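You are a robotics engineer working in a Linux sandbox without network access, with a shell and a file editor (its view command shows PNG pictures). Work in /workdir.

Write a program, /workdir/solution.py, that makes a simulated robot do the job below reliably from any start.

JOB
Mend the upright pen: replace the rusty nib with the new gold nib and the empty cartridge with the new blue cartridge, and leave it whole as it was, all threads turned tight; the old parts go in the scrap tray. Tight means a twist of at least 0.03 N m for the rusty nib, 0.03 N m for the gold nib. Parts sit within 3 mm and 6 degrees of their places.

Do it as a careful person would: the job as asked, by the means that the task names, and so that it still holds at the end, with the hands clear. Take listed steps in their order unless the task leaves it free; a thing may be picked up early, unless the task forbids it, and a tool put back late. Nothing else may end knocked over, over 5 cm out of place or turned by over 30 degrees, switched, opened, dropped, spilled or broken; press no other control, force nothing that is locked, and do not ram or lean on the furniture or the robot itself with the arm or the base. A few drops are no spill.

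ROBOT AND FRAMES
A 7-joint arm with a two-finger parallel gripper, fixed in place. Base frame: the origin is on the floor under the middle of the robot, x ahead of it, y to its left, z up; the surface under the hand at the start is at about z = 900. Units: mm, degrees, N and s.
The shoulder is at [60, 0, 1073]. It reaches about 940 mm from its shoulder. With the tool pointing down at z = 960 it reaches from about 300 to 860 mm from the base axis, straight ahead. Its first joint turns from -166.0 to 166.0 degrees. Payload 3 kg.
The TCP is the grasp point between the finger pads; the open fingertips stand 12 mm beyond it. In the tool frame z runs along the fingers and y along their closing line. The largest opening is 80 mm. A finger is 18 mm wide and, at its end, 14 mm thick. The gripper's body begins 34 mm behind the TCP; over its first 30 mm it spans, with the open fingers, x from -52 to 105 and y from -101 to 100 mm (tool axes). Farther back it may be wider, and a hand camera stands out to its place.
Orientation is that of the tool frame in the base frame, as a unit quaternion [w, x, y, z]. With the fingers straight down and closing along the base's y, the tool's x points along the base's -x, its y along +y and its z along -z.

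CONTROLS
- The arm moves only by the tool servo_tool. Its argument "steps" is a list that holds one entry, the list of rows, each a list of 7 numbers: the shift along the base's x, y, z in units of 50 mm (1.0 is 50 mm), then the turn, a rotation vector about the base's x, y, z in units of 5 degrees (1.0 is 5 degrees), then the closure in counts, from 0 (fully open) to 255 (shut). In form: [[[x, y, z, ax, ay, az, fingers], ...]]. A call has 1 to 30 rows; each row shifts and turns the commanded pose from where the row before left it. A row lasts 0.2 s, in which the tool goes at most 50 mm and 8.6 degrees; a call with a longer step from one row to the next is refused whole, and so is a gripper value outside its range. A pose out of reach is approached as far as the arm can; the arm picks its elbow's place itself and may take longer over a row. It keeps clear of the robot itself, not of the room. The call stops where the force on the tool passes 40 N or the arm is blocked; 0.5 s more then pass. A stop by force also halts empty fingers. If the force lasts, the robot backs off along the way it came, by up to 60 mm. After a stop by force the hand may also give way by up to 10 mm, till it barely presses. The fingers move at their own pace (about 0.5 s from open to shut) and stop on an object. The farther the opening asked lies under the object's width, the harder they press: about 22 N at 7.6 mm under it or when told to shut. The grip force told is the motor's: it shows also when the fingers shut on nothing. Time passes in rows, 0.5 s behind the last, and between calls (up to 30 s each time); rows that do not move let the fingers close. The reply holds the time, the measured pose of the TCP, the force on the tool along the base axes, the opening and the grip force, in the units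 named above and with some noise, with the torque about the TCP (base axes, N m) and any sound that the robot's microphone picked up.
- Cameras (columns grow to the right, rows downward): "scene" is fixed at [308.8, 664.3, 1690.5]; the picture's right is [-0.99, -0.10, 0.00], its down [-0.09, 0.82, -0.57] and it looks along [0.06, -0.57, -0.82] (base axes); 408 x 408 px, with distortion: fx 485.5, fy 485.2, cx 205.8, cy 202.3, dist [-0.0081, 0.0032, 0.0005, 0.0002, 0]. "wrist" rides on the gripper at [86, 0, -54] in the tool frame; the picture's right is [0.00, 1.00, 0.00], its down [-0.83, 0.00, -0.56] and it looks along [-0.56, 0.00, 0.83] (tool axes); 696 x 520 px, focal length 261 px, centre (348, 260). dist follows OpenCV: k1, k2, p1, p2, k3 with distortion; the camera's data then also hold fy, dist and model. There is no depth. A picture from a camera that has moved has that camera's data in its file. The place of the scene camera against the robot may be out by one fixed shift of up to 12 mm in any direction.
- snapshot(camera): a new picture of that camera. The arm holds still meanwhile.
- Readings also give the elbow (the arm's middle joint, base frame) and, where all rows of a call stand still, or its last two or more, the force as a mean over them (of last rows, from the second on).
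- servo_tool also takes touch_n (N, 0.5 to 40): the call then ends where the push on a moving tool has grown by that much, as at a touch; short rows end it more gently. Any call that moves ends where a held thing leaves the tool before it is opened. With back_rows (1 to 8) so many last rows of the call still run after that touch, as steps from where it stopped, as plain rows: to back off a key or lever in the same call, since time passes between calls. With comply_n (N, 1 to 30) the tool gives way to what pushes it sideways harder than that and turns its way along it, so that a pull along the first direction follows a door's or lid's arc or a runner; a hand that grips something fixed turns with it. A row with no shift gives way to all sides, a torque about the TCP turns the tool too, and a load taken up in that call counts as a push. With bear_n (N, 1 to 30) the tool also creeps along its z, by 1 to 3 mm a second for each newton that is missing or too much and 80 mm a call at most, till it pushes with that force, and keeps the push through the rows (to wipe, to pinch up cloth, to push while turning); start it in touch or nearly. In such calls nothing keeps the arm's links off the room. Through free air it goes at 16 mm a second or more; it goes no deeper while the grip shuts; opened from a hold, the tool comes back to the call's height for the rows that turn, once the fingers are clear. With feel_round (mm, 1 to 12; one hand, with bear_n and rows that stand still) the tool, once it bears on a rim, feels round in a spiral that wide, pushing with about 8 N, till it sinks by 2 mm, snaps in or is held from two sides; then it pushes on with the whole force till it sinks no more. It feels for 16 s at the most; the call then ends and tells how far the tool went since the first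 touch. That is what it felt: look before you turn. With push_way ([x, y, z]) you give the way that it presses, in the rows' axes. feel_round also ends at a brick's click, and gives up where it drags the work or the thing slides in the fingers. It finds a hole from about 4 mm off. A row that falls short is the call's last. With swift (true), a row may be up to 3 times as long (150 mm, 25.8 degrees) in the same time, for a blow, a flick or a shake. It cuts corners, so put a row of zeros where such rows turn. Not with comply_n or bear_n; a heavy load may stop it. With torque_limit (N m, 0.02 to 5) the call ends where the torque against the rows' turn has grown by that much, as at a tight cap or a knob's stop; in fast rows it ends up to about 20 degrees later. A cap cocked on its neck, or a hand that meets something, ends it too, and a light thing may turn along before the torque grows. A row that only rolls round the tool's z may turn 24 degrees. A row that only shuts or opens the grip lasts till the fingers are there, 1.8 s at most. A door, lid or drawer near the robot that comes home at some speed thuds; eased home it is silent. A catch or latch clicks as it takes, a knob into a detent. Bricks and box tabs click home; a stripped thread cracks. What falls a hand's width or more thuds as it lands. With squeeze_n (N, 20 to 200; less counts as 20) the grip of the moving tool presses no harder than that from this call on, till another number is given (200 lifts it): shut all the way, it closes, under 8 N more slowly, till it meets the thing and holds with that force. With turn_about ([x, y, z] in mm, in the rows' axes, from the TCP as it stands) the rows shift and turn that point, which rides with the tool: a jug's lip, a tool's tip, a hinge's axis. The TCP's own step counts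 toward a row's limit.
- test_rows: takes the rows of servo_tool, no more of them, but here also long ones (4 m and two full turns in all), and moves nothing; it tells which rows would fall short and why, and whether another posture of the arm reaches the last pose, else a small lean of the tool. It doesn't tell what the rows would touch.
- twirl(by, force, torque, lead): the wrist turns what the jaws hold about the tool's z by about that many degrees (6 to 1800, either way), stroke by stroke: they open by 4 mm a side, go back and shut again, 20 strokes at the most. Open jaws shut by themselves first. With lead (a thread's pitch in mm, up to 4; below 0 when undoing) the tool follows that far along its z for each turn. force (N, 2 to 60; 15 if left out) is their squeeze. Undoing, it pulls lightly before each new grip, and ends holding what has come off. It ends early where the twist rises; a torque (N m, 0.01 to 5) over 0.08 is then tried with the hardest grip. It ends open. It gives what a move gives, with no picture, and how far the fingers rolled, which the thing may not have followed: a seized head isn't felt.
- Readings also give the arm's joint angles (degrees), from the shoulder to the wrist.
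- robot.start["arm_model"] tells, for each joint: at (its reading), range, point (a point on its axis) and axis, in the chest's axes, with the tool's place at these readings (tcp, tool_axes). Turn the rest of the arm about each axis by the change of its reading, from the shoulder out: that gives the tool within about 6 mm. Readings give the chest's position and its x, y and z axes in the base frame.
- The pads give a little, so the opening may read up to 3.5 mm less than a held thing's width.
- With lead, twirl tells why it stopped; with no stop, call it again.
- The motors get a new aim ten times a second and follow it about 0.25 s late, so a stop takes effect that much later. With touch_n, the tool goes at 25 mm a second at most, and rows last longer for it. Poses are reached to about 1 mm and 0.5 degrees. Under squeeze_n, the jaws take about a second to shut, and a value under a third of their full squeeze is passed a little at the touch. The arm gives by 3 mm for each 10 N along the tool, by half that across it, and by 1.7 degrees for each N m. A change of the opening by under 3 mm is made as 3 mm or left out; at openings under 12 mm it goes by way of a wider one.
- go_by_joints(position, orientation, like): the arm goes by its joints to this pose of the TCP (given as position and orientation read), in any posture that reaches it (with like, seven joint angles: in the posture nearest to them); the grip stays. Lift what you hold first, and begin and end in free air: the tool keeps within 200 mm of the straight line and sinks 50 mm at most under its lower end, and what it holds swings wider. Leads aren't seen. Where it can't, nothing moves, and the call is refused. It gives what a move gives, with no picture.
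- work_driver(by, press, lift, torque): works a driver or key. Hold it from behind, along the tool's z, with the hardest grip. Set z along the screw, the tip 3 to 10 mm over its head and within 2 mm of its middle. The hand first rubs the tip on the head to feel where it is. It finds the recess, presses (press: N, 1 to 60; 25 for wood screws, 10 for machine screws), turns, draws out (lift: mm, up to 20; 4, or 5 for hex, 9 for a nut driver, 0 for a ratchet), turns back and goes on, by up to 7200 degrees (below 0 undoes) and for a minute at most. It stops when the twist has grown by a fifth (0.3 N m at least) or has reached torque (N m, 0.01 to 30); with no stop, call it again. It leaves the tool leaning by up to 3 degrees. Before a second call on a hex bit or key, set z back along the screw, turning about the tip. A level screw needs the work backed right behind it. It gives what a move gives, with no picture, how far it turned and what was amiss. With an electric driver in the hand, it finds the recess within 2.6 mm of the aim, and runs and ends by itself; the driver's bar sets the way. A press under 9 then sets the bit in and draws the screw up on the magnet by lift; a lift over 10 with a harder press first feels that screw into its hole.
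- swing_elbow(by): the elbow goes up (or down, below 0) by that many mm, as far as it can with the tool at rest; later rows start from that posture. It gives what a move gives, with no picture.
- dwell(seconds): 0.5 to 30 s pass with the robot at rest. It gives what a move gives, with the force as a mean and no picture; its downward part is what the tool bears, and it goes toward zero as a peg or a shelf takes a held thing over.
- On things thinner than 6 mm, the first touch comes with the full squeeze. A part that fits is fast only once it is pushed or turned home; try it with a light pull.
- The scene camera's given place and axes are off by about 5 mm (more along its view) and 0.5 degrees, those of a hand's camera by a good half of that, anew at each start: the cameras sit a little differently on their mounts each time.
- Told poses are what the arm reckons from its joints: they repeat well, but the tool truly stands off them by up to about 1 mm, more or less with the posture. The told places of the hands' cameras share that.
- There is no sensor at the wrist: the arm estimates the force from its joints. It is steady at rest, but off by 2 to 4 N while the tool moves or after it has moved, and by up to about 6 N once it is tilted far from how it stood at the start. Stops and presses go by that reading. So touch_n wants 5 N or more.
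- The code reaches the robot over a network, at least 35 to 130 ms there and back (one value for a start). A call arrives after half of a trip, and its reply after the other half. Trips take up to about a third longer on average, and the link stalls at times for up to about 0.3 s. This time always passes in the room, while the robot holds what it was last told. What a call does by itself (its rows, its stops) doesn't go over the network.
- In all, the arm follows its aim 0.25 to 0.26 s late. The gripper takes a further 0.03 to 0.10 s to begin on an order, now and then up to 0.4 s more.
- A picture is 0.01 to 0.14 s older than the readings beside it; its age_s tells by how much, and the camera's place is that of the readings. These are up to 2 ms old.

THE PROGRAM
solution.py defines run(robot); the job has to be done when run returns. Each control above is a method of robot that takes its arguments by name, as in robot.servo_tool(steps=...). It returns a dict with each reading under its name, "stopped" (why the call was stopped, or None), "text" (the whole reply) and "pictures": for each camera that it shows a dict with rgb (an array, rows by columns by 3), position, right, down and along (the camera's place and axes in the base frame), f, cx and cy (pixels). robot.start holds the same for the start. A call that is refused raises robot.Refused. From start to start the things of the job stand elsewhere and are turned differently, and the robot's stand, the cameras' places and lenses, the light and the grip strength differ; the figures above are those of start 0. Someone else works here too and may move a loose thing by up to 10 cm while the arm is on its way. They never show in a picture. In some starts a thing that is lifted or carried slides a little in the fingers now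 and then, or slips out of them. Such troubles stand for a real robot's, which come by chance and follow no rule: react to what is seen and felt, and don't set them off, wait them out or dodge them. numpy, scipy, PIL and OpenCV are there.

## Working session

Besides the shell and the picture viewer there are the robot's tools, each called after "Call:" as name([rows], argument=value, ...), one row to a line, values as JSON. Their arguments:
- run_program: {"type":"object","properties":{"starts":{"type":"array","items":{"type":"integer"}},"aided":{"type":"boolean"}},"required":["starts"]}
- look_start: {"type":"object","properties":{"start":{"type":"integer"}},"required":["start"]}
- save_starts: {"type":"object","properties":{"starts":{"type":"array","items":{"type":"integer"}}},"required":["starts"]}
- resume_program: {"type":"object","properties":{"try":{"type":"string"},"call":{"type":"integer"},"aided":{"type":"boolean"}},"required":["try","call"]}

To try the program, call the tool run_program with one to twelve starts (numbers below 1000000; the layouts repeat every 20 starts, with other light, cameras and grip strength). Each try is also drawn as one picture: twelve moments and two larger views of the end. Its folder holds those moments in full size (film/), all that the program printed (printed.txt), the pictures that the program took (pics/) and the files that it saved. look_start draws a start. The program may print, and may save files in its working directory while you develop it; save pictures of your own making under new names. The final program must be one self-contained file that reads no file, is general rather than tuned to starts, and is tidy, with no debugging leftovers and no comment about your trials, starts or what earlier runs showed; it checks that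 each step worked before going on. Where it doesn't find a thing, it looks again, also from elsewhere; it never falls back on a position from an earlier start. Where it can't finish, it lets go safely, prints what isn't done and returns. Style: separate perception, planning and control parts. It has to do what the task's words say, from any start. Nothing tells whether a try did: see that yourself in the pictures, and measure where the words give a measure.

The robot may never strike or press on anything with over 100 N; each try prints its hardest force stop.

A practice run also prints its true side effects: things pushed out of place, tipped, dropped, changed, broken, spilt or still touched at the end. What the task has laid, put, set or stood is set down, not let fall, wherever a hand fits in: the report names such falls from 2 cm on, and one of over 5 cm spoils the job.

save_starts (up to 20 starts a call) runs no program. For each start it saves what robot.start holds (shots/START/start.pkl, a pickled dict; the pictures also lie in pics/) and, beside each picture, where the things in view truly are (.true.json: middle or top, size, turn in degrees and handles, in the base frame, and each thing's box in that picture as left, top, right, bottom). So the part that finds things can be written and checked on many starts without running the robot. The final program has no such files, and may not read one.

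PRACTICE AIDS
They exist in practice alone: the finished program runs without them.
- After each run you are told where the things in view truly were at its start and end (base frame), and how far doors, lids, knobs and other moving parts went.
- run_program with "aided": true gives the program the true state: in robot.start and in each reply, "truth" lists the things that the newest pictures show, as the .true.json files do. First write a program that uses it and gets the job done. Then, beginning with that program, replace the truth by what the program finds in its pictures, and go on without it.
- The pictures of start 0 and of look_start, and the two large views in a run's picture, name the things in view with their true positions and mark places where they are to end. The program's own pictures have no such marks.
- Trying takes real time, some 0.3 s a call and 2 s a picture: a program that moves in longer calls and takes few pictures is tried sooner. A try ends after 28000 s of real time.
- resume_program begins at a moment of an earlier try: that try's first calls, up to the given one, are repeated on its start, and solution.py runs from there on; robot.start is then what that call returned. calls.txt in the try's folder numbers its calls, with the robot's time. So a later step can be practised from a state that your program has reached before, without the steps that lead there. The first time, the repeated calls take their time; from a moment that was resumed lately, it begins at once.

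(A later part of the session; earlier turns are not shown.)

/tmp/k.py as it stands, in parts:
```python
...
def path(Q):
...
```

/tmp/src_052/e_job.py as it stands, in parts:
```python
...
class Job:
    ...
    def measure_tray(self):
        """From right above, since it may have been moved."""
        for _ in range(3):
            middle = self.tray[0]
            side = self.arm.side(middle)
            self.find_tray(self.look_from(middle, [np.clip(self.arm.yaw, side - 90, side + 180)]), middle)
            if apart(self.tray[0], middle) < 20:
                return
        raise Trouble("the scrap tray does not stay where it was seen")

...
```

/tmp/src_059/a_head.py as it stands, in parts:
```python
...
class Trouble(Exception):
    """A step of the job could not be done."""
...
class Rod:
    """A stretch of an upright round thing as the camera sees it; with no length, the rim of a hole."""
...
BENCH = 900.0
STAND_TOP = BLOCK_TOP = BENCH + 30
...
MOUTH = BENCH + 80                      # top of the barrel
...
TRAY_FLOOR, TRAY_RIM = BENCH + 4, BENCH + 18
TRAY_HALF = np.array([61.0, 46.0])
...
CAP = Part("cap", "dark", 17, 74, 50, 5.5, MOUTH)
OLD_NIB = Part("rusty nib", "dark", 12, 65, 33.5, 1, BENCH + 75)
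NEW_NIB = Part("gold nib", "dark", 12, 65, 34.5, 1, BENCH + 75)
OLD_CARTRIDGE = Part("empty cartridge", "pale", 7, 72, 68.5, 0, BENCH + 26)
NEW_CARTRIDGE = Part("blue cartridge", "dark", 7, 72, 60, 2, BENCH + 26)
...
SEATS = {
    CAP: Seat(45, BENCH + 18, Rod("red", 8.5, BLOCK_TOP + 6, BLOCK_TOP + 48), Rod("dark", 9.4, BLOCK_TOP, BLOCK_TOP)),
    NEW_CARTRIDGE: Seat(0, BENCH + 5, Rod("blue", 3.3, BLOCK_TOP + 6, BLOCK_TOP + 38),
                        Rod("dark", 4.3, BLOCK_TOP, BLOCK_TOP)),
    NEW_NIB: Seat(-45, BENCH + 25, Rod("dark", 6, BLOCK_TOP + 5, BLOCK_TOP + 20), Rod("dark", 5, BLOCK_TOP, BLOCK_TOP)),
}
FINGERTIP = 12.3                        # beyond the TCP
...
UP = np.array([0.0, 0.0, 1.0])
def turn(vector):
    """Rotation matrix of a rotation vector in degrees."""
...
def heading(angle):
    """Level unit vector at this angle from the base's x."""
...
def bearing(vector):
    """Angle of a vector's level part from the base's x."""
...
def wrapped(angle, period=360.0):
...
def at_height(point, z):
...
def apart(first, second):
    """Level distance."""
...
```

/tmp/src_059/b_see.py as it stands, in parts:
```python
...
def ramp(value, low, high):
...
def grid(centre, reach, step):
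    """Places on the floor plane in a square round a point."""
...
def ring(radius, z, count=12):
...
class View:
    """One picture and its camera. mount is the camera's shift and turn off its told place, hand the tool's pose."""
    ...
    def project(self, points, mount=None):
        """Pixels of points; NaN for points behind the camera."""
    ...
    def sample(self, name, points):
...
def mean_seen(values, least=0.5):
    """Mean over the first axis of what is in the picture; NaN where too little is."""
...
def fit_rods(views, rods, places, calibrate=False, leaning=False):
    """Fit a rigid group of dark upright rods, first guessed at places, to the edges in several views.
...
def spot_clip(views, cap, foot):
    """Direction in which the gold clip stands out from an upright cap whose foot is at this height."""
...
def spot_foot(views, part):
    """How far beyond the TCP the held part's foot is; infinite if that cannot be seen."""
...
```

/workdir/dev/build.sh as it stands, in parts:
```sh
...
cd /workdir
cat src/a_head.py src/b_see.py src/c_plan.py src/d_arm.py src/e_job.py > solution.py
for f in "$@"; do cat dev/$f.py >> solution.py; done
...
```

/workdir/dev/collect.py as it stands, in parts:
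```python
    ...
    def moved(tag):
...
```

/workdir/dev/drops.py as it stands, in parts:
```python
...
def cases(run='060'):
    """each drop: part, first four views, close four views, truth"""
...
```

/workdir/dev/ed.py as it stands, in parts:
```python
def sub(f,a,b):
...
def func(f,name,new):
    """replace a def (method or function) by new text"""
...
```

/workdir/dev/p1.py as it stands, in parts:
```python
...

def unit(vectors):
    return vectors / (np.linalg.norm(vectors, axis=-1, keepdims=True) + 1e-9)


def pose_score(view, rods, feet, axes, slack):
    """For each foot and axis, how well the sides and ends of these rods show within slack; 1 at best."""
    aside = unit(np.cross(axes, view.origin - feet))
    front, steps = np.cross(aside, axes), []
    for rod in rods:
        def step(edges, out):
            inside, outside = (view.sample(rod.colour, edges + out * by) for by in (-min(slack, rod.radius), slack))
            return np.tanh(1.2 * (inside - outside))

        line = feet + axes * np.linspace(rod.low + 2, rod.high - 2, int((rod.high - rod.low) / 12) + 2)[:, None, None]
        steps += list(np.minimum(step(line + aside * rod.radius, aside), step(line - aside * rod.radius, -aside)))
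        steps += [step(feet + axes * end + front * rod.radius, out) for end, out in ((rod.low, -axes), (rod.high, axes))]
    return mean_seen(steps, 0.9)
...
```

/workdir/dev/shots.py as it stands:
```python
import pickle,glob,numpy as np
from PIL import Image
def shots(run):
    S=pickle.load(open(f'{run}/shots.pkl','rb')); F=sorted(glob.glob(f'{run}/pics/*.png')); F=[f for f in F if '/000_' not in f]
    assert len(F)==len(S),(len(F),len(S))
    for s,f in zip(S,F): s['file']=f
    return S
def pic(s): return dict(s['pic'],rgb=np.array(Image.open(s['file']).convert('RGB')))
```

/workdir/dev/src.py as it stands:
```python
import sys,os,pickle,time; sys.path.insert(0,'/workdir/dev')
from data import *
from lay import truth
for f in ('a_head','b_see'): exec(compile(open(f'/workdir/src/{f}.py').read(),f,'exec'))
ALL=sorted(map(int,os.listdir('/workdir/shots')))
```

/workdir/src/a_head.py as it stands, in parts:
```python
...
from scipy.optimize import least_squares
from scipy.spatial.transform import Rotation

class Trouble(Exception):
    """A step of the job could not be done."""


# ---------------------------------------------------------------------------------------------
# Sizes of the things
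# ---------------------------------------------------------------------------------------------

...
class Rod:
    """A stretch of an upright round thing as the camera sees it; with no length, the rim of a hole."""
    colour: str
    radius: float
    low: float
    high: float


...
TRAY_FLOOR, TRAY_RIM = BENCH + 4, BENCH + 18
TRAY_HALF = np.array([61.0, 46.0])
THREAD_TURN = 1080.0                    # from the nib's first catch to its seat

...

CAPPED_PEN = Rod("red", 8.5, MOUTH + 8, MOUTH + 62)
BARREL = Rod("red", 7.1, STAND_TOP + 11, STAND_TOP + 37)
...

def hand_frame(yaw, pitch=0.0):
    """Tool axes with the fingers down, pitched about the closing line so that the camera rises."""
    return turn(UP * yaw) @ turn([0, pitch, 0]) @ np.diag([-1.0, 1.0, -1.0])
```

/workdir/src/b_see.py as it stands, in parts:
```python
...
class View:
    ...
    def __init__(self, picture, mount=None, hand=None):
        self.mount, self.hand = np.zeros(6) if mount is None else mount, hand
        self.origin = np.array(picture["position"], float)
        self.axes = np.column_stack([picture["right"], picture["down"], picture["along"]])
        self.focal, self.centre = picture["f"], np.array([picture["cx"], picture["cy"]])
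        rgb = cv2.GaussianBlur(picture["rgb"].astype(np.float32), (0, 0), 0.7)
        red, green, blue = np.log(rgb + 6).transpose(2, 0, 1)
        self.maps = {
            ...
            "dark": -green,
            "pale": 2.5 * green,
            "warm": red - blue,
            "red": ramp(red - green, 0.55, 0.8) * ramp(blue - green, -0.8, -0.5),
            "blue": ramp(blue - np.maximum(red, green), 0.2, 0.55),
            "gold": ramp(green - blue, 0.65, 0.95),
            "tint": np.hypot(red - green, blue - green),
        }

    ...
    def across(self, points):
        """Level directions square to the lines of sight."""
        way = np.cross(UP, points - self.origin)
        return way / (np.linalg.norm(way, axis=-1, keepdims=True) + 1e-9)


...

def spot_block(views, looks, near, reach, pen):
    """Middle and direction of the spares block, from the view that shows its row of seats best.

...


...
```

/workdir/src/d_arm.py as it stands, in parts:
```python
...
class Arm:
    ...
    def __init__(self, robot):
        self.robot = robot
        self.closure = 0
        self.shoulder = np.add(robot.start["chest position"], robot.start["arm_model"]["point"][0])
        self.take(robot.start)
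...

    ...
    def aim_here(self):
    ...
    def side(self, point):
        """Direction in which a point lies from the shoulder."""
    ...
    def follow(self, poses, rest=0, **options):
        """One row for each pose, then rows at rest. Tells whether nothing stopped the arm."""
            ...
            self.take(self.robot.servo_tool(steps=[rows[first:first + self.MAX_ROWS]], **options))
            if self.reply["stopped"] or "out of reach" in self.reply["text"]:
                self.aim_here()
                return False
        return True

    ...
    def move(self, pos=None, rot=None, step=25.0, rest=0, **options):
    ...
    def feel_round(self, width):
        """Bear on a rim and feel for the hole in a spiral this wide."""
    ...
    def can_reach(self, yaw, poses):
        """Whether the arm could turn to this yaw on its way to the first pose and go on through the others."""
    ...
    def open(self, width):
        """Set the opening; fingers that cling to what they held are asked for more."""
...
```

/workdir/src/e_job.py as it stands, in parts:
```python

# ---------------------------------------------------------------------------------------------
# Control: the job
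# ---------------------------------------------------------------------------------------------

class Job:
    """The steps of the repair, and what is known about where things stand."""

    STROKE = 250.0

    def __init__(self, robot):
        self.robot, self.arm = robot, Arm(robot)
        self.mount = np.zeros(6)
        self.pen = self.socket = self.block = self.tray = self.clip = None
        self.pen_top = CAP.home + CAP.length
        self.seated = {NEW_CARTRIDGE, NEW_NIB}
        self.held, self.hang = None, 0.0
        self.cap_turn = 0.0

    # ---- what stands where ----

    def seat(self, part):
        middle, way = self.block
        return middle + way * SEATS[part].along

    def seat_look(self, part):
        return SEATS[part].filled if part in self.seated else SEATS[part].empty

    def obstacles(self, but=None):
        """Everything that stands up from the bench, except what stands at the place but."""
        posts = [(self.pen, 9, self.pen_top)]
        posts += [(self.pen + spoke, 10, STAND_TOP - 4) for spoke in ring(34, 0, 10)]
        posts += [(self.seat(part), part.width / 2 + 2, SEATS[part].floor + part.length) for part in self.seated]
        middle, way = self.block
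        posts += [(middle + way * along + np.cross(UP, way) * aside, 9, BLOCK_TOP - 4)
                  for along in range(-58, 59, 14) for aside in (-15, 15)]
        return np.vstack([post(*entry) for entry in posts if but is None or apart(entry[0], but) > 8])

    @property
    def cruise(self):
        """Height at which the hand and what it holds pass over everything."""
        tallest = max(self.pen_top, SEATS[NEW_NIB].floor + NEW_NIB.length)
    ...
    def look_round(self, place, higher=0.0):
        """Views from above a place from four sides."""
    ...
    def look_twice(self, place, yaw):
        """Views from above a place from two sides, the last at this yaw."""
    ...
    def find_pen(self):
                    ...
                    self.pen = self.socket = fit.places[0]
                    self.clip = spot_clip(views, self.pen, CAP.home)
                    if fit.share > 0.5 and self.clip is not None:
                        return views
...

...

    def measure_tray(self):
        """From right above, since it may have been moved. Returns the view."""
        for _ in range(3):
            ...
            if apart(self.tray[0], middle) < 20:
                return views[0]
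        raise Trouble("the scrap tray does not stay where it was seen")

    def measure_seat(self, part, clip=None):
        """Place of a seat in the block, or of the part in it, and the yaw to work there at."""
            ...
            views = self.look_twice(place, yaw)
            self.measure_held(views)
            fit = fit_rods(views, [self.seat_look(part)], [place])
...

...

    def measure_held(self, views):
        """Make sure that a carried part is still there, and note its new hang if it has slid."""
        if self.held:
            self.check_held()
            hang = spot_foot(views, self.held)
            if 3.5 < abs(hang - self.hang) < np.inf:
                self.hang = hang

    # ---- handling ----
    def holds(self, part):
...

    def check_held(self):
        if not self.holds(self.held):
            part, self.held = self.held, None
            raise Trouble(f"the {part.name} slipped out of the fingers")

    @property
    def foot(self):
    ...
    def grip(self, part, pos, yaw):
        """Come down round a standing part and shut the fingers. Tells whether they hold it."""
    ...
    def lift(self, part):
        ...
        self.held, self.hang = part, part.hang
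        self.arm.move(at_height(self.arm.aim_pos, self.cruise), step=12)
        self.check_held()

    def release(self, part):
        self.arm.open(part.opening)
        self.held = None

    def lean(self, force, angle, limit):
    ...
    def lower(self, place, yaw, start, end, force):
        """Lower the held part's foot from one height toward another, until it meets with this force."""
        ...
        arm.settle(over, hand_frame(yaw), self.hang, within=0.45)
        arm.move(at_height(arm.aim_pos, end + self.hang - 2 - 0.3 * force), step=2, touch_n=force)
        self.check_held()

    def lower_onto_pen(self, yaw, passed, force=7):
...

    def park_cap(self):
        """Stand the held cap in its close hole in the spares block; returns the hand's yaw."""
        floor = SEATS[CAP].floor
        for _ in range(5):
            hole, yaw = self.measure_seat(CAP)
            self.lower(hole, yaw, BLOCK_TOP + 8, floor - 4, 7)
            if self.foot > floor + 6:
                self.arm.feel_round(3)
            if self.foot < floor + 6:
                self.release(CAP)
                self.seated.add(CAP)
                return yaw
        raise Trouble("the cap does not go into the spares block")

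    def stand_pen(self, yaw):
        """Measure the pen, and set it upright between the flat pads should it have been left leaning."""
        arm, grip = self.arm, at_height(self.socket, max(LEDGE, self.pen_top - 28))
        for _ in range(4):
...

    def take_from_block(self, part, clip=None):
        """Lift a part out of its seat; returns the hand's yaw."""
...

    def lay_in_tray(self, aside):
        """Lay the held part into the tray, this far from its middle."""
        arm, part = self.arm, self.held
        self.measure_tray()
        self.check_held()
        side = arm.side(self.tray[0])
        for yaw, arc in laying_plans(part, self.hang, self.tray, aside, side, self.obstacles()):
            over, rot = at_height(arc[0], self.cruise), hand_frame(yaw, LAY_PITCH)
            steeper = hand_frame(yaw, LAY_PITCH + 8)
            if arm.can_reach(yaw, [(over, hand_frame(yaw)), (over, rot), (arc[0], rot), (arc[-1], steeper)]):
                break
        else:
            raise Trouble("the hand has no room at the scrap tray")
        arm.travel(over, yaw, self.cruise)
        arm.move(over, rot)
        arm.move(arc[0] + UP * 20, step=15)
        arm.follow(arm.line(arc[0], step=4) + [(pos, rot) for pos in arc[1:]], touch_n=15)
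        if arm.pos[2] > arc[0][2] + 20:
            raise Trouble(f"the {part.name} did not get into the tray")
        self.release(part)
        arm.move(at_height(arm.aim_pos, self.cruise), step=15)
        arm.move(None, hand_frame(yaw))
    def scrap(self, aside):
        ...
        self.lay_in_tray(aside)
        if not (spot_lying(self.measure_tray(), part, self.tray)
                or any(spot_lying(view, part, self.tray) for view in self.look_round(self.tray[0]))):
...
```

View /tmp/a.png

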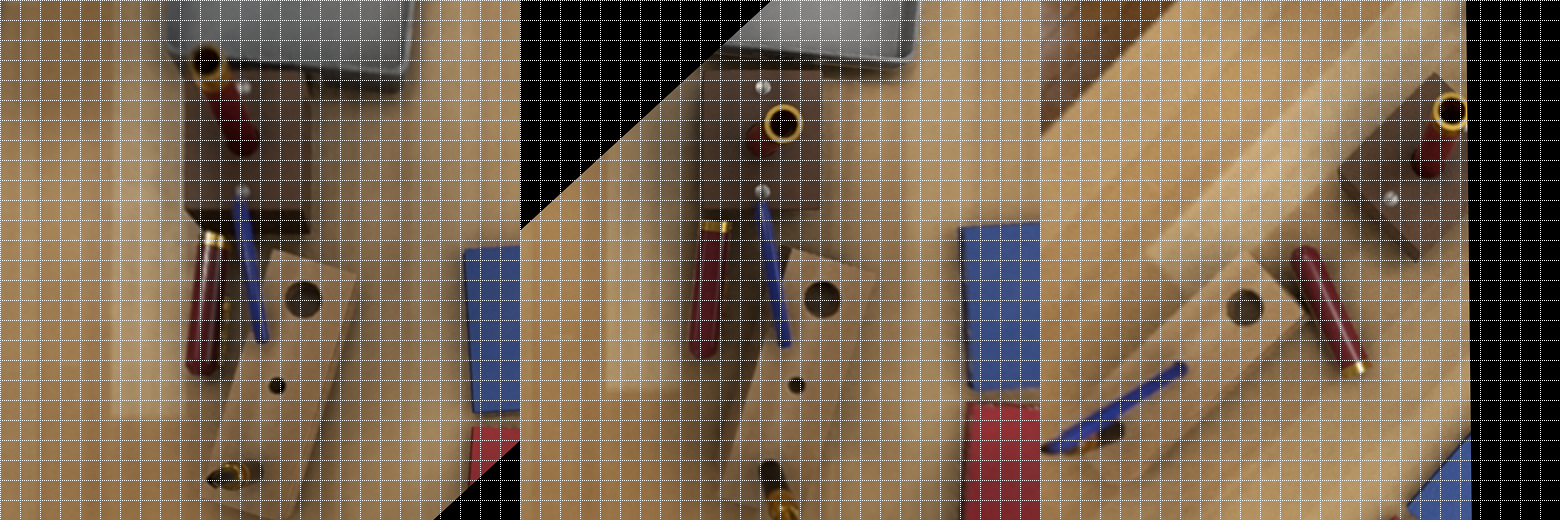

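```bash
cd /workdir; python3 - <<'E'
import sys; sys.path.insert(0,'dev')
from ed import *
A,B,C,D,J=['src/%s.py'%n for n in ('a_head','b_see','c_plan','d_arm','e_job')]
sub(A,'''    """A step of the job could not be done."""
''','''    """A step of the job could not be done."""


class Lost(Trouble):
    """A carried part is neither in the fingers nor where it was to go."""
''')
sub(A,'''    """A stretch of an upright round thing as the camera sees it; with no length, the rim of a hole."""''',
'''    """A stretch of a round thing as the camera sees it; with no length, the rim of a hole."""''')
sub(A,'''TRAY_HALF = np.array([61.0, 46.0])
''','''TRAY_HALF, STAND_HALF, BLOCK_HALF = np.array([[61.0, 46.0], [35.0, 30.0], [65.0, 22.0]])
''')
sub(A,'''CAPPED_PEN = Rod(''','''# How a loose part looks from its foot up, and the stretch whose colour tells it from the others.
SHAPES = {
    CAP: [Rod("ruddy", 8.5, 6.5, 72), Rod("gold", 8.5, 0, 6.5)],
    OLD_NIB: [Rod("dark", 6, 0, 32), Rod("rust", 6, 32, 41), Rod("dark", 3, 45, 60)],
    NEW_NIB: [Rod("dark", 6, 0, 32), Rod("gold", 6, 32, 41), Rod("dull", 3, 45, 60)],
    OLD_CARTRIDGE: [Rod("pale", 3.5, 0, 72)],
    NEW_CARTRIDGE: [Rod("cool", 3.5, 0, 72)],
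}
MARKS = {CAP: ("red", 50), OLD_NIB: ("rust", 36.5), NEW_NIB: ("gold", 36.5), OLD_CARTRIDGE: ("pale", 36),
         NEW_CARTRIDGE: ("blue", 46)}

CAPPED_PEN = Rod(''')
sub(A,'''def hand_frame(''','''def unit(vectors):
    return vectors / (np.linalg.norm(vectors, axis=-1, keepdims=True) + 1e-9)


def perimeter(middle, angle, half, count=20):
    """Points round a level rectangle whose first side runs at this angle."""
    sides = [(end, step) for end in (-1, 1) for step in np.linspace(-1, 1, count)]
    return middle + np.column_stack([np.vstack([sides, np.fliplr(sides)]) * half, [0] * 4 * count]) @ turn(UP * angle).T


def inside_by(points, middle, angle, half):
    """How far the outermost of these points is inside such a rectangle."""
    return (half - np.abs((points - middle) @ turn(UP * angle))[:, :2]).min()


def hand_frame(''')

sub(B,'''            "pale": 2.5 * green,
            "warm": red - blue,
''','''            "dull": -blue,
            "pale": 2.5 * blue,
            "warm": red - blue,
            "cool": blue - red,
            "ruddy": 1.5 * (red - green),
''')
sub(B,'''            "gold": ramp(green - blue, 0.65, 0.95),
''','''            "gold": ramp(green - blue, 0.65, 0.95) * (1 - ramp(red - green, 0.55, 0.75)),
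            "rust": ramp(red - green, 0.45, 0.65) * ramp(green - blue, 0.1, 0.35),
''')
sub(B,'''        way = np.cross(UP, points - self.origin)
        return way / (np.linalg.norm(way, axis=-1, keepdims=True) + 1e-9)
''','''        return unit(np.cross(UP, points - self.origin))
''')
sub(B,'''def spot_block(''','''def spot_stand(views, pen):
    """Long direction of the dark stand round the pen."""
    def contrast(angle):
        inside, outside = (perimeter(at_height(pen, STAND_TOP), angle, STAND_HALF + by) for by in (-2.5, 2.5))
        return np.nansum([view.sample("dark", inside) - view.sample("dark", outside) for view in views])

    return max(range(0, 180, 2), key=contrast)


def spot_block(''')
func(B,'spot_lying','''
def shape_score(view, rods, feet, axes, slack):
    """For each foot and axis, how well the sides and ends of these rods show within slack; 1 at best."""
    def step(rod, edges, out):
        inside, outside = (view.sample(rod.colour, edges + out * by) for by in (-min(slack, rod.radius), slack))
        return np.tanh(1.2 * (inside - outside))

    aside, steps = unit(np.cross(axes, view.origin - feet)), []
    for rod in rods:
        line = feet + axes * np.linspace(rod.low + 2, rod.high - 2, int((rod.high - rod.low) / 12) + 2)[:, None, None]
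        front = feet + np.cross(aside, axes) * rod.radius
        steps += list(np.minimum(*[step(rod, line + way * rod.radius, way) for way in (aside, -aside)]))
        steps += [step(rod, front + axes * rod.low, -axes), step(rod, front + axes * rod.high, axes)]
    return mean_seen(steps, 0.9)


def mark_score(views, part, taken):
    """A function that tells how well all views show a thin thing of the part's colour at points off the taken balls."""
    for view in views:
        size = 2 * int(part.width * view.focal / (view.origin[2] - BENCH - 90)) + 1
        view.maps["mark"] = cv2.morphologyEx(view.maps[MARKS[part][0]], cv2.MORPH_TOPHAT, np.ones((size, size)))
    tree = KDTree(taken[:, :3])

    def score(points):
        free = np.isinf(tree.query(points, distance_upper_bound=taken[:, 3].max() + 2)[0])
        return free * np.nan_to_num(mean_seen([np.minimum(view.sample("mark", points), 1) for view in views], 0.7))

    return score


def climb(score, place, axis, freedom):
    """The best place and axis near these, by a narrowing random search; freedom scales the axis' changes."""
    random = np.random.default_rng(0)
    for spread in np.geomspace(4, 0.2, 14):
        shifts, tilts = random.normal(size=(2, 150, 3)) * spread
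        tried = place + shifts, unit(axis + tilts * freedom / 25)
        scores = score(*tried, max(spread, 2))
        place, axis = (each[np.argsort(scores)[-8:]].mean(axis=0) for each in tried)
    return scores.max(), place, unit(axis)


def spot_part(views, part, near, reach, taken):
    """Foot and axis of a loose part that stands, lies level or, if that fits clearly better, leans."""
    def score(marks, axes, slack):
        feet = marks - axes * MARKS[part][1]
        scores = np.nan_to_num(mean_seen([shape_score(view, SHAPES[part], feet, axes, slack) for view in views]))
        return scores * (feet[:, 2] > BENCH - 8)

    marked = mark_score(views, part, taken)
    places = np.vstack([grid(near, reach, 3) + UP * z for z in np.arange(BENCH + part.width / 2, MOUTH + 60, 5)])
    shown = marked(places)
    places = places[np.argsort(-shown)[:min(2000, 1 + np.count_nonzero(shown > shown.max() / 2))]]
    places = places[::len(places) // 400 + 1]
    slanting = unit(np.vstack([ring(1, rise, 30) for rise in (-0.3, 0.3, 1.2)]))
    found, least = None, 0.12
    for ways, freedom, weight in (UP[None], 0, 1), (ring(1, 0, 30), 1 - UP, 1), (slanting, 1, 0.88):
        marks, axes = np.repeat(places, len(ways), axis=0), np.tile(ways, (len(places), 1))
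        scores = score(marks, axes, 4)
        for _ in range(3):
            best = scores.argmax()
            scores[(np.linalg.norm(marks - marks[best], axis=1) < 25) & (axes @ axes[best] > 0.9)] = -1
            fit, mark, axis = climb(score, marks[best], axes[best], freedom)
            fit *= weight * min(1, 2 * marked(mark + np.outer([-3, 0, 3], axis)).max())
            if fit > least:
                found, least = (mark - axis * MARKS[part][1], axis), fit
    return found


def neck_up(views, part, foot, axis):
    """Foot and axis of a lying cartridge, swapped end for end if its narrow neck is at that foot."""
    def width(view, along):
        line = foot + axis * along + unit(np.cross(axis, view.origin - foot)) * np.arange(-5, 5.1, 0.25)[:, None]
        shown = view.sample(SHAPES[part][0].colour, line)
        return np.count_nonzero(shown > (min(shown[0], shown[-1]) + shown.max()) / 2)

    def narrowing(end, inward):
        return np.median([width(view, end + inward * (7 + by)) - width(view, end + inward * by)
                          for view in views for by in (1, 2, 3, 4)])

    return (foot + axis * part.length, -axis) if narrowing(0, 1) > narrowing(part.length, -1) else (foot, axis)
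''')
sub(A,'''from scipy.spatial.transform''','''from scipy.spatial import KDTree
from scipy.spatial.transform''')
E
cat > dev/t1.py <<'E'
import sys; sys.path.insert(0,'/workdir/dev')
from drops import *
def col(p,r,top): return np.array([[p[0],p[1],z,r] for z in np.arange(top-r/2,900,-6.)])
def one(c):
    t=np.array(c['t']['centre'],float); out=[]
    taken=col(c['far'][0]['pen'],9,980)
    for key,near,reach in (('far',c['far'][0]['pos'],230),('near',t,50)):
        t0=time.time(); V=[view(s) for s in c[key]]; F=spot_part(V,c['part'],near,reach,taken)
        if F is None: out.append('None'); continue
        foot,ax=F
        if 'cartr' in c['name'] and ax[2]<1: foot,ax=neck_up(V,c['part'],foot,ax)
        d=foot+ax*c['part'].length/2-t
        out.append('a %4.1f s %3.1f dz %4.1f t %3.0f az %4.0f %.0fs'%(d@ax,np.linalg.norm((d-ax*(d@ax))[:2]),d[2],np.degrees(np.arccos(ax[2])),bearing(ax),time.time()-t0))
    return '%s %-5s t%3d y%d | %s'%(c['start'],c['name'][:5],c['t']['tilt'],c['t']['yaw'],' | '.join(out))
if __name__=='__main__':
    from multiprocessing import Pool
    C=sorted(cases(),key=lambda c:c['name']); t0=time.time()
    def go(i): return one(C[i])
    print('\n'.join(Pool(os.cpu_count()).map(go,range(len(C)))))
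    for c in C[:8]:
        S=c['S'][1:5]; print(spot_stand([view(s) for s in S],c['far'][0]['pen']),end=' ')
E
python3 dev/t1.py | sed 's/  */ /g'
```

```text
2000 blue t 90 y-128 | a 0.7 s 0.6 dz -0.6 t 90 az 142 3s | a 0.8 s 0.5 dz -1.7 t 90 az 142 1s
2003 blue t 91 y-9 | a 0.4 s 1.0 dz 0.3 t 90 az -100 2s | a 0.3 s 0.8 dz 0.1 t 90 az -100 1s
2005 blue t 90 y152 | a -0.5 s 1.6 dz -0.3 t 90 az -118 2s | a -0.3 s 1.4 dz -0.3 t 90 az -118 1s
2007 blue t 35 y-47 | a 2.3 s 0.2 dz 1.8 t 35 az 134 2s | a 2.3 s 0.1 dz 1.9 t 36 az 134 1s
2008 blue t 0 y-49 | a 10.3 s 1.3 dz 10.3 t 0 az 0 2s | a 6.4 s 1.3 dz 6.4 t 0 az 0 1s
2009 blue t 90 y-53 | a 0.1 s 0.0 dz -1.4 t 90 az 38 2s | a 1.0 s 0.5 dz -1.2 t 90 az 38 1s
2012 blue t 90 y-25 | a -1.0 s 0.7 dz -0.5 t 90 az -115 2s | a -0.7 s 0.5 dz -0.4 t 90 az -115 1s
2015 blue t 90 y20 | a -0.3 s 0.8 dz -0.6 t 90 az -70 2s | a -0.5 s 0.6 dz -1.0 t 90 az -70 1s
2000 empty t107 y162 | a -1.0 s 0.5 dz 1.0 t 108 az -92 2s | a -0.3 s 0.2 dz 0.5 t 107 az -92 1s
2003 empty t 90 y-117 | a 0.2 s 0.2 dz 1.5 t 90 az -26 2s | a -0.2 s 0.0 dz 1.2 t 90 az -25 2s
2005 empty t 90 y-180 | a 0.7 s 1.4 dz 0.4 t 90 az -89 2s | a 0.7 s 1.3 dz 0.3 t 90 az -89 1s
2007 empty t108 y-142 | a 0.9 s 0.6 dz 1.1 t 73 az 137 2s | a -1.6 s 0.7 dz 2.3 t 107 az -42 2s
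2008 empty t 79 y-81 | a -0.8 s 0.6 dz 1.1 t 90 az -40 2s | a -0.5 s 1.0 dz 1.5 t 79 az -41 1s
2009 empty t 77 y132 | a 0.8 s 0.4 dz 0.4 t 78 az -135 3s | a 1.2 s 0.3 dz 0.5 t 78 az -134 1s
2012 empty t 90 y-138 | a -0.2 s 0.7 dz 1.0 t 90 az -48 2s | a -0.0 s 0.8 dz 0.6 t 90 az -48 1s
2015 empty t106 y103 | a -0.9 s 1.0 dz 1.1 t 107 az -64 2s | a -0.7 s 1.0 dz -0.1 t 106 az -64 2s
2000 gold t 0 y-144 | a -0.2 s 0.6 dz -0.2 t 0 az 0 2s | a -4.9 s 0.7 dz -4.9 t 0 az 0 1s
2003 gold t 0 y-77 | a -1.4 s 0.3 dz -1.4 t 0 az 0 2s | a -2.8 s 0.9 dz -2.8 t 0 az 0 1s
2005 gold t 90 y67 | a -0.7 s 3.3 dz 4.6 t 82 az 165 2s | a -2.4 s 1.2 dz 0.2 t 90 az 154 1s
2007 gold t 62 y-136 | a -0.3 s 3.7 dz -0.2 t 62 az 133 2s | a -1.9 s 1.5 dz 0.1 t 68 az 131 1s
2008 gold t 0 y-52 | a -2.1 s 1.1 dz -2.1 t 0 az 0 2s | a -3.0 s 0.7 dz -3.0 t 0 az 0 1s
2009 gold t 0 y-71 | a -4.4 s 2.6 dz -8.3 t 75 az -49 2s | a -4.1 s 0.4 dz -4.1 t 0 az 0 2s
2012 gold t 90 y92 | a -1.9 s 1.6 dz 0.4 t 90 az 2 2s | a -2.3 s 1.3 dz 0.7 t 90 az 1 1s
2015 gold t 90 y40 | a -0.2 s 0.6 dz -3.7 t 90 az 132 3s | a 0.2 s 0.2 dz -2.1 t 90 az 132 1s
2000 pen c t 0 y-80 | a 2.5 s 0.7 dz 2.5 t 0 az 0 3s | a -0.8 s 0.8 dz -0.8 t 0 az 0 2s
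2003 pen c t 90 y-175 | a -1.4 s 0.4 dz 0.7 t 90 az 96 3s | a -1.7 s 0.0 dz 2.0 t 90 az 96 2s
2005 pen c t 90 y39 | a 0.6 s 1.1 dz 1.0 t 90 az -51 3s | a -0.0 s 1.2 dz 1.4 t 90 az -51 2s
2007 pen c t 90 y-25 | a -0.5 s 0.9 dz 0.9 t 90 az -115 3s | a -0.9 s 0.8 dz 0.6 t 90 az -115 2s
2008 pen c t 90 y91 | a -2.8 s 0.9 dz 0.9 t 90 az 0 2s | a -2.1 s 0.8 dz 0.5 t 90 az -0 2s
2009 pen c t 90 y108 | a -0.9 s 1.7 dz 0.8 t 90 az 17 3s | a -0.3 s 1.4 dz 2.1 t 90 az 18 1s
2012 pen c t 0 y-21 | a 6.1 s 1.9 dz 6.1 t 0 az 0 3s | a 0.3 s 2.0 dz 0.3 t 0 az 0 2s
2015 pen c t 0 y-22 | a 6.7 s 1.2 dz 6.7 t 0 az 0 2s | a 2.1 s 1.2 dz 2.1 t 0 az 0 2s
2000 rusty t 90 y-94 | a -0.3 s 0.3 dz 0.8 t 90 az -6 2s | a -0.2 s 0.2 dz -0.4 t 90 az -6 2s
2003 rusty t 90 y-172 | a -1.8 s 0.8 dz -3.8 t 90 az 96 2s | a 0.2 s 0.8 dz -1.7 t 90 az 98 2s
2005 rusty t 90 y-164 | a 1.6 s 1.0 dz 1.9 t 90 az -73 2s | a 1.2 s 0.3 dz -0.4 t 90 az -73 1s
2007 rusty t 83 y74 | a 0.5 s 0.6 dz 0.3 t 90 az 162 2s | a 0.3 s 0.6 dz 0.7 t 90 az 161 1s
2008 rusty t 0 y101 | a 2.6 s 1.0 dz 2.6 t 0 az 0 2s | a 0.2 s 1.5 dz 0.2 t 0 az 0 1s
2009 rusty t 0 y121 | a 1.8 s 0.4 dz 1.8 t 0 az 0 2s | a -0.9 s 0.3 dz -0.9 t 0 az 0 1s
2012 rusty t 90 y60 | a -0.7 s 0.8 dz -0.2 t 90 az -29 3s | a -0.7 s 0.9 dz -0.2 t 90 az -29 1s
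2015 rusty t 0 y114 | a 0.5 s 0.6 dz 0.5 t 0 az 0 2s | a -1.5 s 0.4 dz -1.5 t 0 az 0 1s
88 68 90 134 126 142 136 136 
```

```bash
cd /workdir; cat > dev/t5.py <<'E'
import sys; sys.path.insert(0,'/workdir/dev')
from drops import *
import json
def mk(mode):
    def f(views,pen):
        def contrast(angle):
            inside,outside=(perimeter(at_height(pen,STAND_TOP),angle,STAND_HALF+by) for by in (-2.5,2.5))
            d=np.array([view.sample("dark",inside)-view.sample("dark",outside) for view in views])
            if mode==0: return np.nansum(np.clip(d,0,.5))
            if mode==1: return np.nansum(np.clip(d,0,2))
            if mode==2: return np.nansum(np.clip(d,0,2)**2)
        return max(range(0,180,2),key=contrast)
    return f
R=[]
for d in sorted(glob.glob('/workdir/runs/05[469]_start*')):
    try: S=shots(d)
    except Exception: continue
    k=[i for i,s in enumerate(S) if s['pen'] is not None][0]; V=[View(pic(s),S[k]['mount']) for s in S[k-4:k]]
    R.append([mk(m)(V,S[k]['pen']) for m in range(3)])
print(np.array(R).T)
E
python3 dev/t5.py
```

```text
[[ 88 134   0  90  88  16  90  88   0 176  42  44 134  90  92 134]
 [ 88 134  80  90  88  80  90  88   0 176  42  44 134  88  92 134]
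 [ 86 132  80  90  84  82  90  64   2  14  44  44 134  84  90 134]]
```

```bash
cd /workdir; cat > dev/t6.py <<'E'
import sys; sys.path.insert(0,'/workdir/dev')
from drops import *
rows=[]
for d in ('059_start2000','059_start2003','059_start2007'):
    S=shots('runs/'+d); k=[i for i,s in enumerate(S) if s['pen'] is not None][0]; pen=S[k]['pen']; row=[]
    for s in S[k-4:k]:
        v=View(pic(s),S[k]['mount']); x,y=np.meshgrid(np.arange(-60,60,.5),np.arange(-60,60,.5)); px=v.project(np.stack([pen[0]+x,pen[1]+y,0*x+930],-1)).astype(np.float32)-.5
        im=cv2.remap(pic(s)['rgb'],px[...,0],px[...,1],cv2.INTER_CUBIC); im[::20,::3]=255; im[::3,::20]=255; row.append(im)
    rows.append(np.hstack(row))
Image.fromarray(np.vstack(rows)).save('/tmp/a.png')
E
python3 dev/t6.py
```

```text
(no output)
```

View /tmp/a.png

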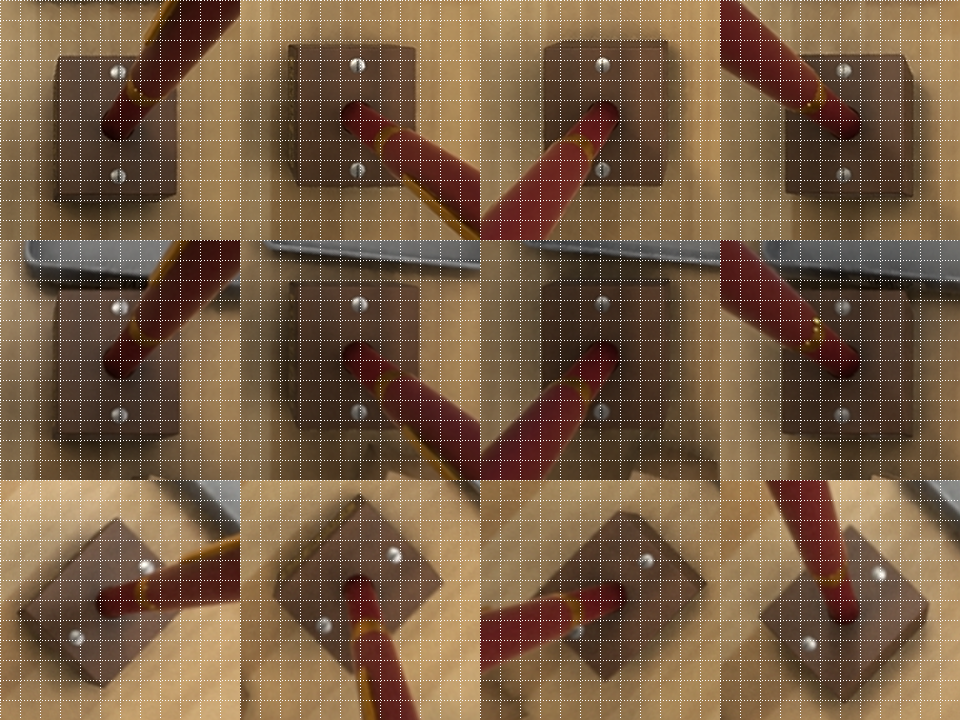

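```bash
cd /workdir; python3 - <<'E'
import sys; sys.path.insert(0,'dev')
from ed import *
A,B,C,D,J=['src/%s.py'%n for n in ('a_head','b_see','c_plan','d_arm','e_job')]
func(B,'spot_stand','''
def spot_stand(views, pen):
    """Long direction of the pen's dark stand, which is that of its two bright screws."""
    ways = ring(1, 0, 180)
    shown = [view.sample("pale", at_height(pen, STAND_TOP) + ways * by) for view in views for by in (-26, -24, 24, 26)]
    return bearing(ways[np.nansum(shown, axis=0).argmax()])
''')
sub(B,'''    return found


def neck_up''','''    return found


def neck_up''')
open('/workdir/'+C,'w').write('''

# ---------------------------------------------------------------------------------------------
# Planning
# ---------------------------------------------------------------------------------------------

YAW_RANGE = (-108, 198)                 # of the hand, from the direction in which the arm points
LAY_PITCH = 45.0
HAND_BODY = np.array([[[-34, -101, -120], [34, 101, -34]],          # palm
                      [[-52, -26, -120], [105, 26, -34]],           # camera mount
                      [[70, -26, -110], [126, 26, -52]],            # camera
                      [[-75, -110, -300], [75, 110, -120]]])        # wrist


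def posts(places, radius, top):
    """Rows of x, y, z, radius: balls that fill upright obstacles."""
    heights = np.arange(top - radius, BENCH, -6.0)
    return np.array([[place[0], place[1], z, radius] for place in places for z in heights])


def clearance(pos, rot, opening, balls):
    """Least distance of the hand from the obstacles, and of its body from the bench."""
    reach = opening / 2
    fingers = [[[-10, -reach - 15, -12], [10, reach + 15, FINGERTIP]], [[-12, -reach - 24, -34], [12, reach + 24, -12]]]
    boxes = np.vstack([fingers, HAND_BODY])
    local = ((balls[:, :3] - pos) @ rot)[:, None]
    outside = np.maximum(np.maximum(boxes[:, 0] - local, local - boxes[:, 1]), 0)
    lowest = pos[2] + (HAND_BODY * rot[2]).min(axis=1).sum(axis=1).min()
    return float((np.linalg.norm(outside, axis=2) - balls[:, 3:]).min(initial=lowest - BENCH))


def yaw_choices(side, step=3.0):
    return side + np.arange(YAW_RANGE[0], YAW_RANGE[1] + 1, step)


def choose_yaw(pos, side, opening, balls, wish, clip=None):
    """The yaw nearest to wish that leaves the hand room at pos, and keeps the pads off a cap's clip."""
    def cost(yaw):
        room = clearance(pos, hand_frame(yaw), opening, balls)
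        on_clip = 0 if clip is None else max(0, abs(wrapped(yaw - clip, 180)) - 25)
        return 3 * max(0, 14 - room) + 30 * max(0, 4 - room) + 2 * on_clip + abs(yaw - wish) / 30

    yaw = min(yaw_choices(side), key=cost)
    if clearance(pos, hand_frame(yaw), opening, balls) <= 0:
        raise Trouble("the hand has no room where it has to work")
    return yaw


def search_pattern(place, yaw, spread):
    """A place and six round it, first along the pads, which do not centre what they hold."""
    return [place] + [place + heading(yaw + angle) * spread for angle in (0, 180, 60, 240, 120, 300)]


def lean_cost(yaw, pitch, side):
    """A pitched wrist is best to the side: toward the robot it runs out of travel, beyond there may be tall things."""
    outward = np.cos(np.radians(yaw - side)) * pitch / LAY_PITCH
    return max(12 * outward, -40 * outward)


def ranked(plans):
    """Plans without their leading costs, the cheapest first."""
    return [plan[1:] for plan in sorted(plans, key=lambda plan: plan[0])]


def laying_arc(part, hang, middle, yaw):
    """TCP places from where the slanting part's foot meets the tray's floor to where it nearly lies."""
    foot = at_height(middle, TRAY_FLOOR + part.width / 2) - heading(yaw) * part.length / 2
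    flattest = np.degrees(np.arcsin(min(26 / hang, np.sin(np.radians(LAY_PITCH)))))
    slopes = np.radians(np.linspace(90 - LAY_PITCH, flattest, 8))
    return [foot + hang * (heading(yaw) * np.cos(slope) + UP * np.sin(slope)) for slope in slopes]


def laying_plans(part, hang, tray, spot, side, balls):
    """Yaws and arcs that lay a part, which hangs along the fingers, at this spot in the tray."""
    plans = []
    for yaw in yaw_choices(side, 9):
        arc = laying_arc(part, hang, spot, yaw)
        inside = inside_by(spot + np.outer([-1, 1], heading(yaw)) * (part.length / 2 + part.width), *tray, TRAY_HALF)
        room = min(clearance(pos, hand_frame(yaw, LAY_PITCH), part.opening, balls) for pos in (arc[0], arc[-1]))
        if inside > 0 and room > 8:
            plans.append((max(0, 25 - room) + max(0, 8 - inside) + lean_cost(yaw, LAY_PITCH, side), yaw, arc))
    return ranked(plans)


def picking_plans(part, foot, axis, side, balls):
    """Yaws, pitches and TCP places at which the fingertips get down beside a lying part."""
    plans, last = [], SHAPES[part][0].high - 10 if part.length > 70 else part.hang + 3
    for yaw in bearing(axis) + np.arange(-360, 541, 180):
        for pitch in range(-20, 46, 5) if YAW_RANGE[0] <= yaw - side <= YAW_RANGE[1] else ():
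            rot = hand_frame(yaw, pitch)
            for along in np.arange(last, 9, -5.0):
                tips = foot + axis * along - UP * (part.width / 2 + 1)
                pos = tips + UP * (np.abs(rot[2]) @ [9, 0, FINGERTIP])
                room = clearance(pos, rot, part.width + 10, balls[balls[:, 2] + balls[:, 3] > tips[2] + 4])
                deepest = min((foot + axis * end - pos) @ rot[:, 2] for end in (0, part.length)) - part.width / 2
                if room > 1.5 and deepest > -36:
                    cost = 3 * max(0, 8 - room) + abs(pitch) / 8 + abs(along - part.length / 2) / 10
                    plans.append((cost + lean_cost(yaw, pitch, side) / 4, yaw, pitch, pos))
    return ranked(plans)


def placing_plans(point, pitch, spots, side, opening, balls):
    """Yaws, pitches and TCP places that bring a point in the tool frame to one of these spots."""
    plans = []
    for yaw in yaw_choices(side, 9):
        rot = hand_frame(yaw, pitch)
        for spot in spots:
            room = clearance(spot - rot @ point, rot, opening, balls)
            if room > 4:
                plans.append((max(0, 15 - room) + lean_cost(yaw, pitch, side), yaw, pitch, spot - rot @ point))
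    return ranked(plans)


def upright_pitch(axis):
    """The hand's pitch at which this axis in the tool frame points up."""
    return float(np.degrees(np.arctan2(axis[0], -axis[2])))
''')

# ---- arm ----
sub(D,'''        self.closure = 0
''','''        self.closure, self.held = 0, None
''')
sub(D,'''            if self.reply["stopped"] or "out of reach" in self.reply["text"]:
                self.aim_here()
                return False
''','''            stopped = self.reply["stopped"] or "out of reach" in self.reply["text"]
            if stopped:
                self.aim_here()
            if self.held and self.width < 2.5:
                part, self.held = self.held, None
                raise Lost(f"the {part.name} slipped out of the fingers")
            if stopped:
                return False
''')
func(D,'travel','''
    def travel(self, pos, yaw, height, pitch=0.0):
        """Rise to this height, cross to above pos while turning to this yaw, pitch the hand and sink to pos."""
        height = max(height, pos[2])
        yaw0 = self.yaw
        poses = self.line(at_height(self.aim_pos, max(height, self.aim_pos[2])))
        poses += self.line(None, hand_frame(yaw0), start=poses[-1])
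        start, way = poses[-1][0], at_height(pos, height) - poses[-1][0]
        count = int(np.ceil(max(np.linalg.norm(way) / 30, abs(yaw - yaw0) / 8, 1)))
        poses += [(start + way * k, hand_frame(yaw0 + (yaw - yaw0) * k)) for k in np.arange(1, count + 1) / count]
        if pitch:
            poses += self.line(None, hand_frame(yaw, pitch), start=poses[-1])
        poses += self.line(pos, start=poses[-1])
        if not self.follow(poses, rest=1):
            raise Trouble("the arm could not get to where it has to work")
''')
E
cat > /tmp/ej.py <<'E'
import sys; sys.path.insert(0,'/workdir/dev')
from ed import *
J='src/e_job.py'
s=open('/workdir/'+J).read()
s=s.replace('''        self.held, self.hang = None, 0.0
        self.cap_turn = 0.0
''','''        self.scrapped = []
        self.hang = self.clip_turn = 0.0
''').replace('self.held','self.arm.held').replace('self.socket = self.block','self.socket = self.stand = self.block')
open('/workdir/'+J,'w').write(s)
func(J,'obstacles','''
    def standing(self):
        """Balls that fill the parts in the spares block."""
        return [posts([self.seat(part)], part.width / 2 + 2, SEATS[part].floor + part.length) for part in self.seated]

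    def obstacles(self, but=None):
        """Everything that stands up from the bench, except what stands at the place but."""
        middle, way = self.block
        things = [posts([self.pen], 10, self.pen_top), *self.standing(), *self.scrapped,
                  posts(perimeter(self.socket, self.stand, STAND_HALF - 3, 10), 4, STAND_TOP),
                  posts(perimeter(middle, bearing(way), BLOCK_HALF - 3), 4, BLOCK_TOP),
                  posts(perimeter(*self.tray, TRAY_HALF + 2), 4, TRAY_RIM)]
        return np.vstack([balls for balls in things if but is None or apart(balls[:, :3], but).max() > 8])
''')
sub(J,'''                    self.clip = spot_clip(views, self.pen, CAP.home)
''','''                    self.stand = spot_stand(views, self.pen)
                    self.clip = spot_clip(views, self.pen, CAP.home)
''')
sub(J,'''        """From right above, since it may have been moved. Returns the view."""''','''        """From right above, since it may have been moved."""''')
sub(J,'''                return views[0]
''','''                return
''')
sub(J,'''    def measure_tray(self):''','''    def find_loose(self, part, near):
        """Foot and axis of a part that is somewhere round this place, and close views of it."""
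        taken = np.vstack([posts([self.pen], 10, MOUTH + 4), *self.standing()])
        for place, higher in [(near, 60), (near, 170), (self.block[0], 60), (self.tray[0], 60), (self.pen, 170)]:
            pose = spot_part(self.look_round(place, higher), part, place, 190 + higher, taken)
            for _ in range(3 if pose else 0):
                middle = pose[0] + pose[1] * part.length / 2
                views = self.look_round(middle)
                pose = spot_part(views, part, middle, 60, taken)
                if pose is None:
                    break
                if apart(pose[0] + pose[1] * part.length / 2, middle) < 15:
                    return *pose, views
        raise Trouble(f"the {part.name} got lost and was not found again")

    def measure_tray(self):''')
func(J,'measure_held','''
    def measure_held(self, views):
        """Note the new hang of a carried part if it has slid."""
        if self.arm.held:
            hang = spot_foot(views, self.arm.held)
            if 3.5 < abs(hang - self.hang) < np.inf:
                self.hang = hang
''')
sub(J,'''    def check_held(self):
        if not self.holds(self.arm.held):
            part, self.arm.held = self.arm.held, None
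            raise Trouble(f"the {part.name} slipped out of the fingers")

''','')
sub(J,'''        self.arm.move(at_height(self.arm.aim_pos, self.cruise), step=12)
        self.check_held()
''','''        self.arm.move(at_height(self.arm.aim_pos, self.cruise), step=12)
''')
sub(J,'''        self.arm.open(part.opening)
        self.arm.held = None
''','''        self.arm.held = None
        self.arm.open(part.opening)
''')
sub(J,'''step=2, touch_n=force)
        self.check_held()
''','''step=2, touch_n=force)
''')
func(J,'park_cap','''
    def park_cap(self):
        """Stand the held cap in its close hole in the spares block, and see that it stays there."""
        floor = SEATS[CAP].floor
        for _ in range(5):
            hole, yaw = self.measure_seat(CAP)
            self.lower(hole, yaw, BLOCK_TOP + 8, floor - 4, 7)
            if self.foot > floor + 6:
                self.arm.feel_round(3)
            if self.foot < floor + 6:
                self.release(CAP)
                hole = at_height(self.arm.pos, 0)
                if fit_rods(self.look_twice(hole, yaw), [SEATS[CAP].filled], [hole]).share < 0.3:
                    raise Lost("the cap does not stay in the spares block")
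                return self.seated.add(CAP)
        raise Trouble("the cap does not go into the spares block")
''')
func(J,'take_from_block','''
    def take_from_block(self, part):
        """Grip a part in its seat."""
        for _ in range(3):
            place, yaw = self.measure_seat(part)
            if part is CAP:
                clip = spot_clip(self.look_round(place), place, SEATS[CAP].floor)
                place, yaw = self.measure_seat(part, clip)
                self.clip_turn = 0 if clip is None else clip - yaw
            if self.grip(part, at_height(place, SEATS[part].floor + part.hang), yaw):
                return self.seated.remove(part)
        raise Trouble(f"the {part.name} could not be taken from the spares block")
''')
func(J,'lay_in_tray','''
    def lay_in_tray(self, aside):
        """Lay the held part into the tray, this far from its middle."""
        arm, part = self.arm, self.arm.held
        self.measure_tray()
        spot = self.tray[0] + heading(self.tray[1]) * aside
        for yaw, arc in laying_plans(part, self.hang, self.tray, spot, arm.side(spot), self.obstacles()):
            over, rot = at_height(arc[0], self.cruise), hand_frame(yaw, LAY_PITCH)
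            steeper = hand_frame(yaw, LAY_PITCH + 8)
            if arm.can_reach(yaw, [(over, hand_frame(yaw)), (over, rot), (arc[0], rot), (arc[-1], steeper)]):
                break
        else:
            raise Trouble("the hand has no room at the scrap tray")
        arm.travel(over, yaw, self.cruise, LAY_PITCH)
        arm.move(arc[0] + UP * 20, step=15)
        arm.follow(arm.line(arc[0], step=4) + [(pos, rot) for pos in arc[1:]], touch_n=15)
        if arm.pos[2] > arc[0][2] + 20:
            raise Trouble(f"the {part.name} did not get into the tray")
        self.release(part)
        arm.travel(at_height(arm.aim_pos, self.cruise), yaw, self.cruise)
''')
E
python3 /tmp/ej.py; grep -n "arm.held\|check_held" src/e_job.py
```

```text
47:        return max(BENCH + 165, tallest + (self.hang + 25 if self.arm.held else FINGERTIP + 16))
175:            leans = np.linalg.norm(lean) > 2.4 and not self.arm.held
185:        if self.arm.held:
186:            hang = spot_foot(views, self.arm.held)
217:        self.arm.held, self.hang = part, part.hang
221:        self.arm.held = None
276:        raise Trouble(f"the {self.arm.held.name} does not go onto the pen")
363:        arm, part = self.arm, self.arm.held
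383:        part = self.arm.held
457:        self.arm.held, self.pen_top = None, NEW_NIB.home + NEW_NIB.length + 3
492:        if self.arm.held:
494:                name = self.arm.held.name
499:        if not self.arm.held and arm.closure == 255:
```

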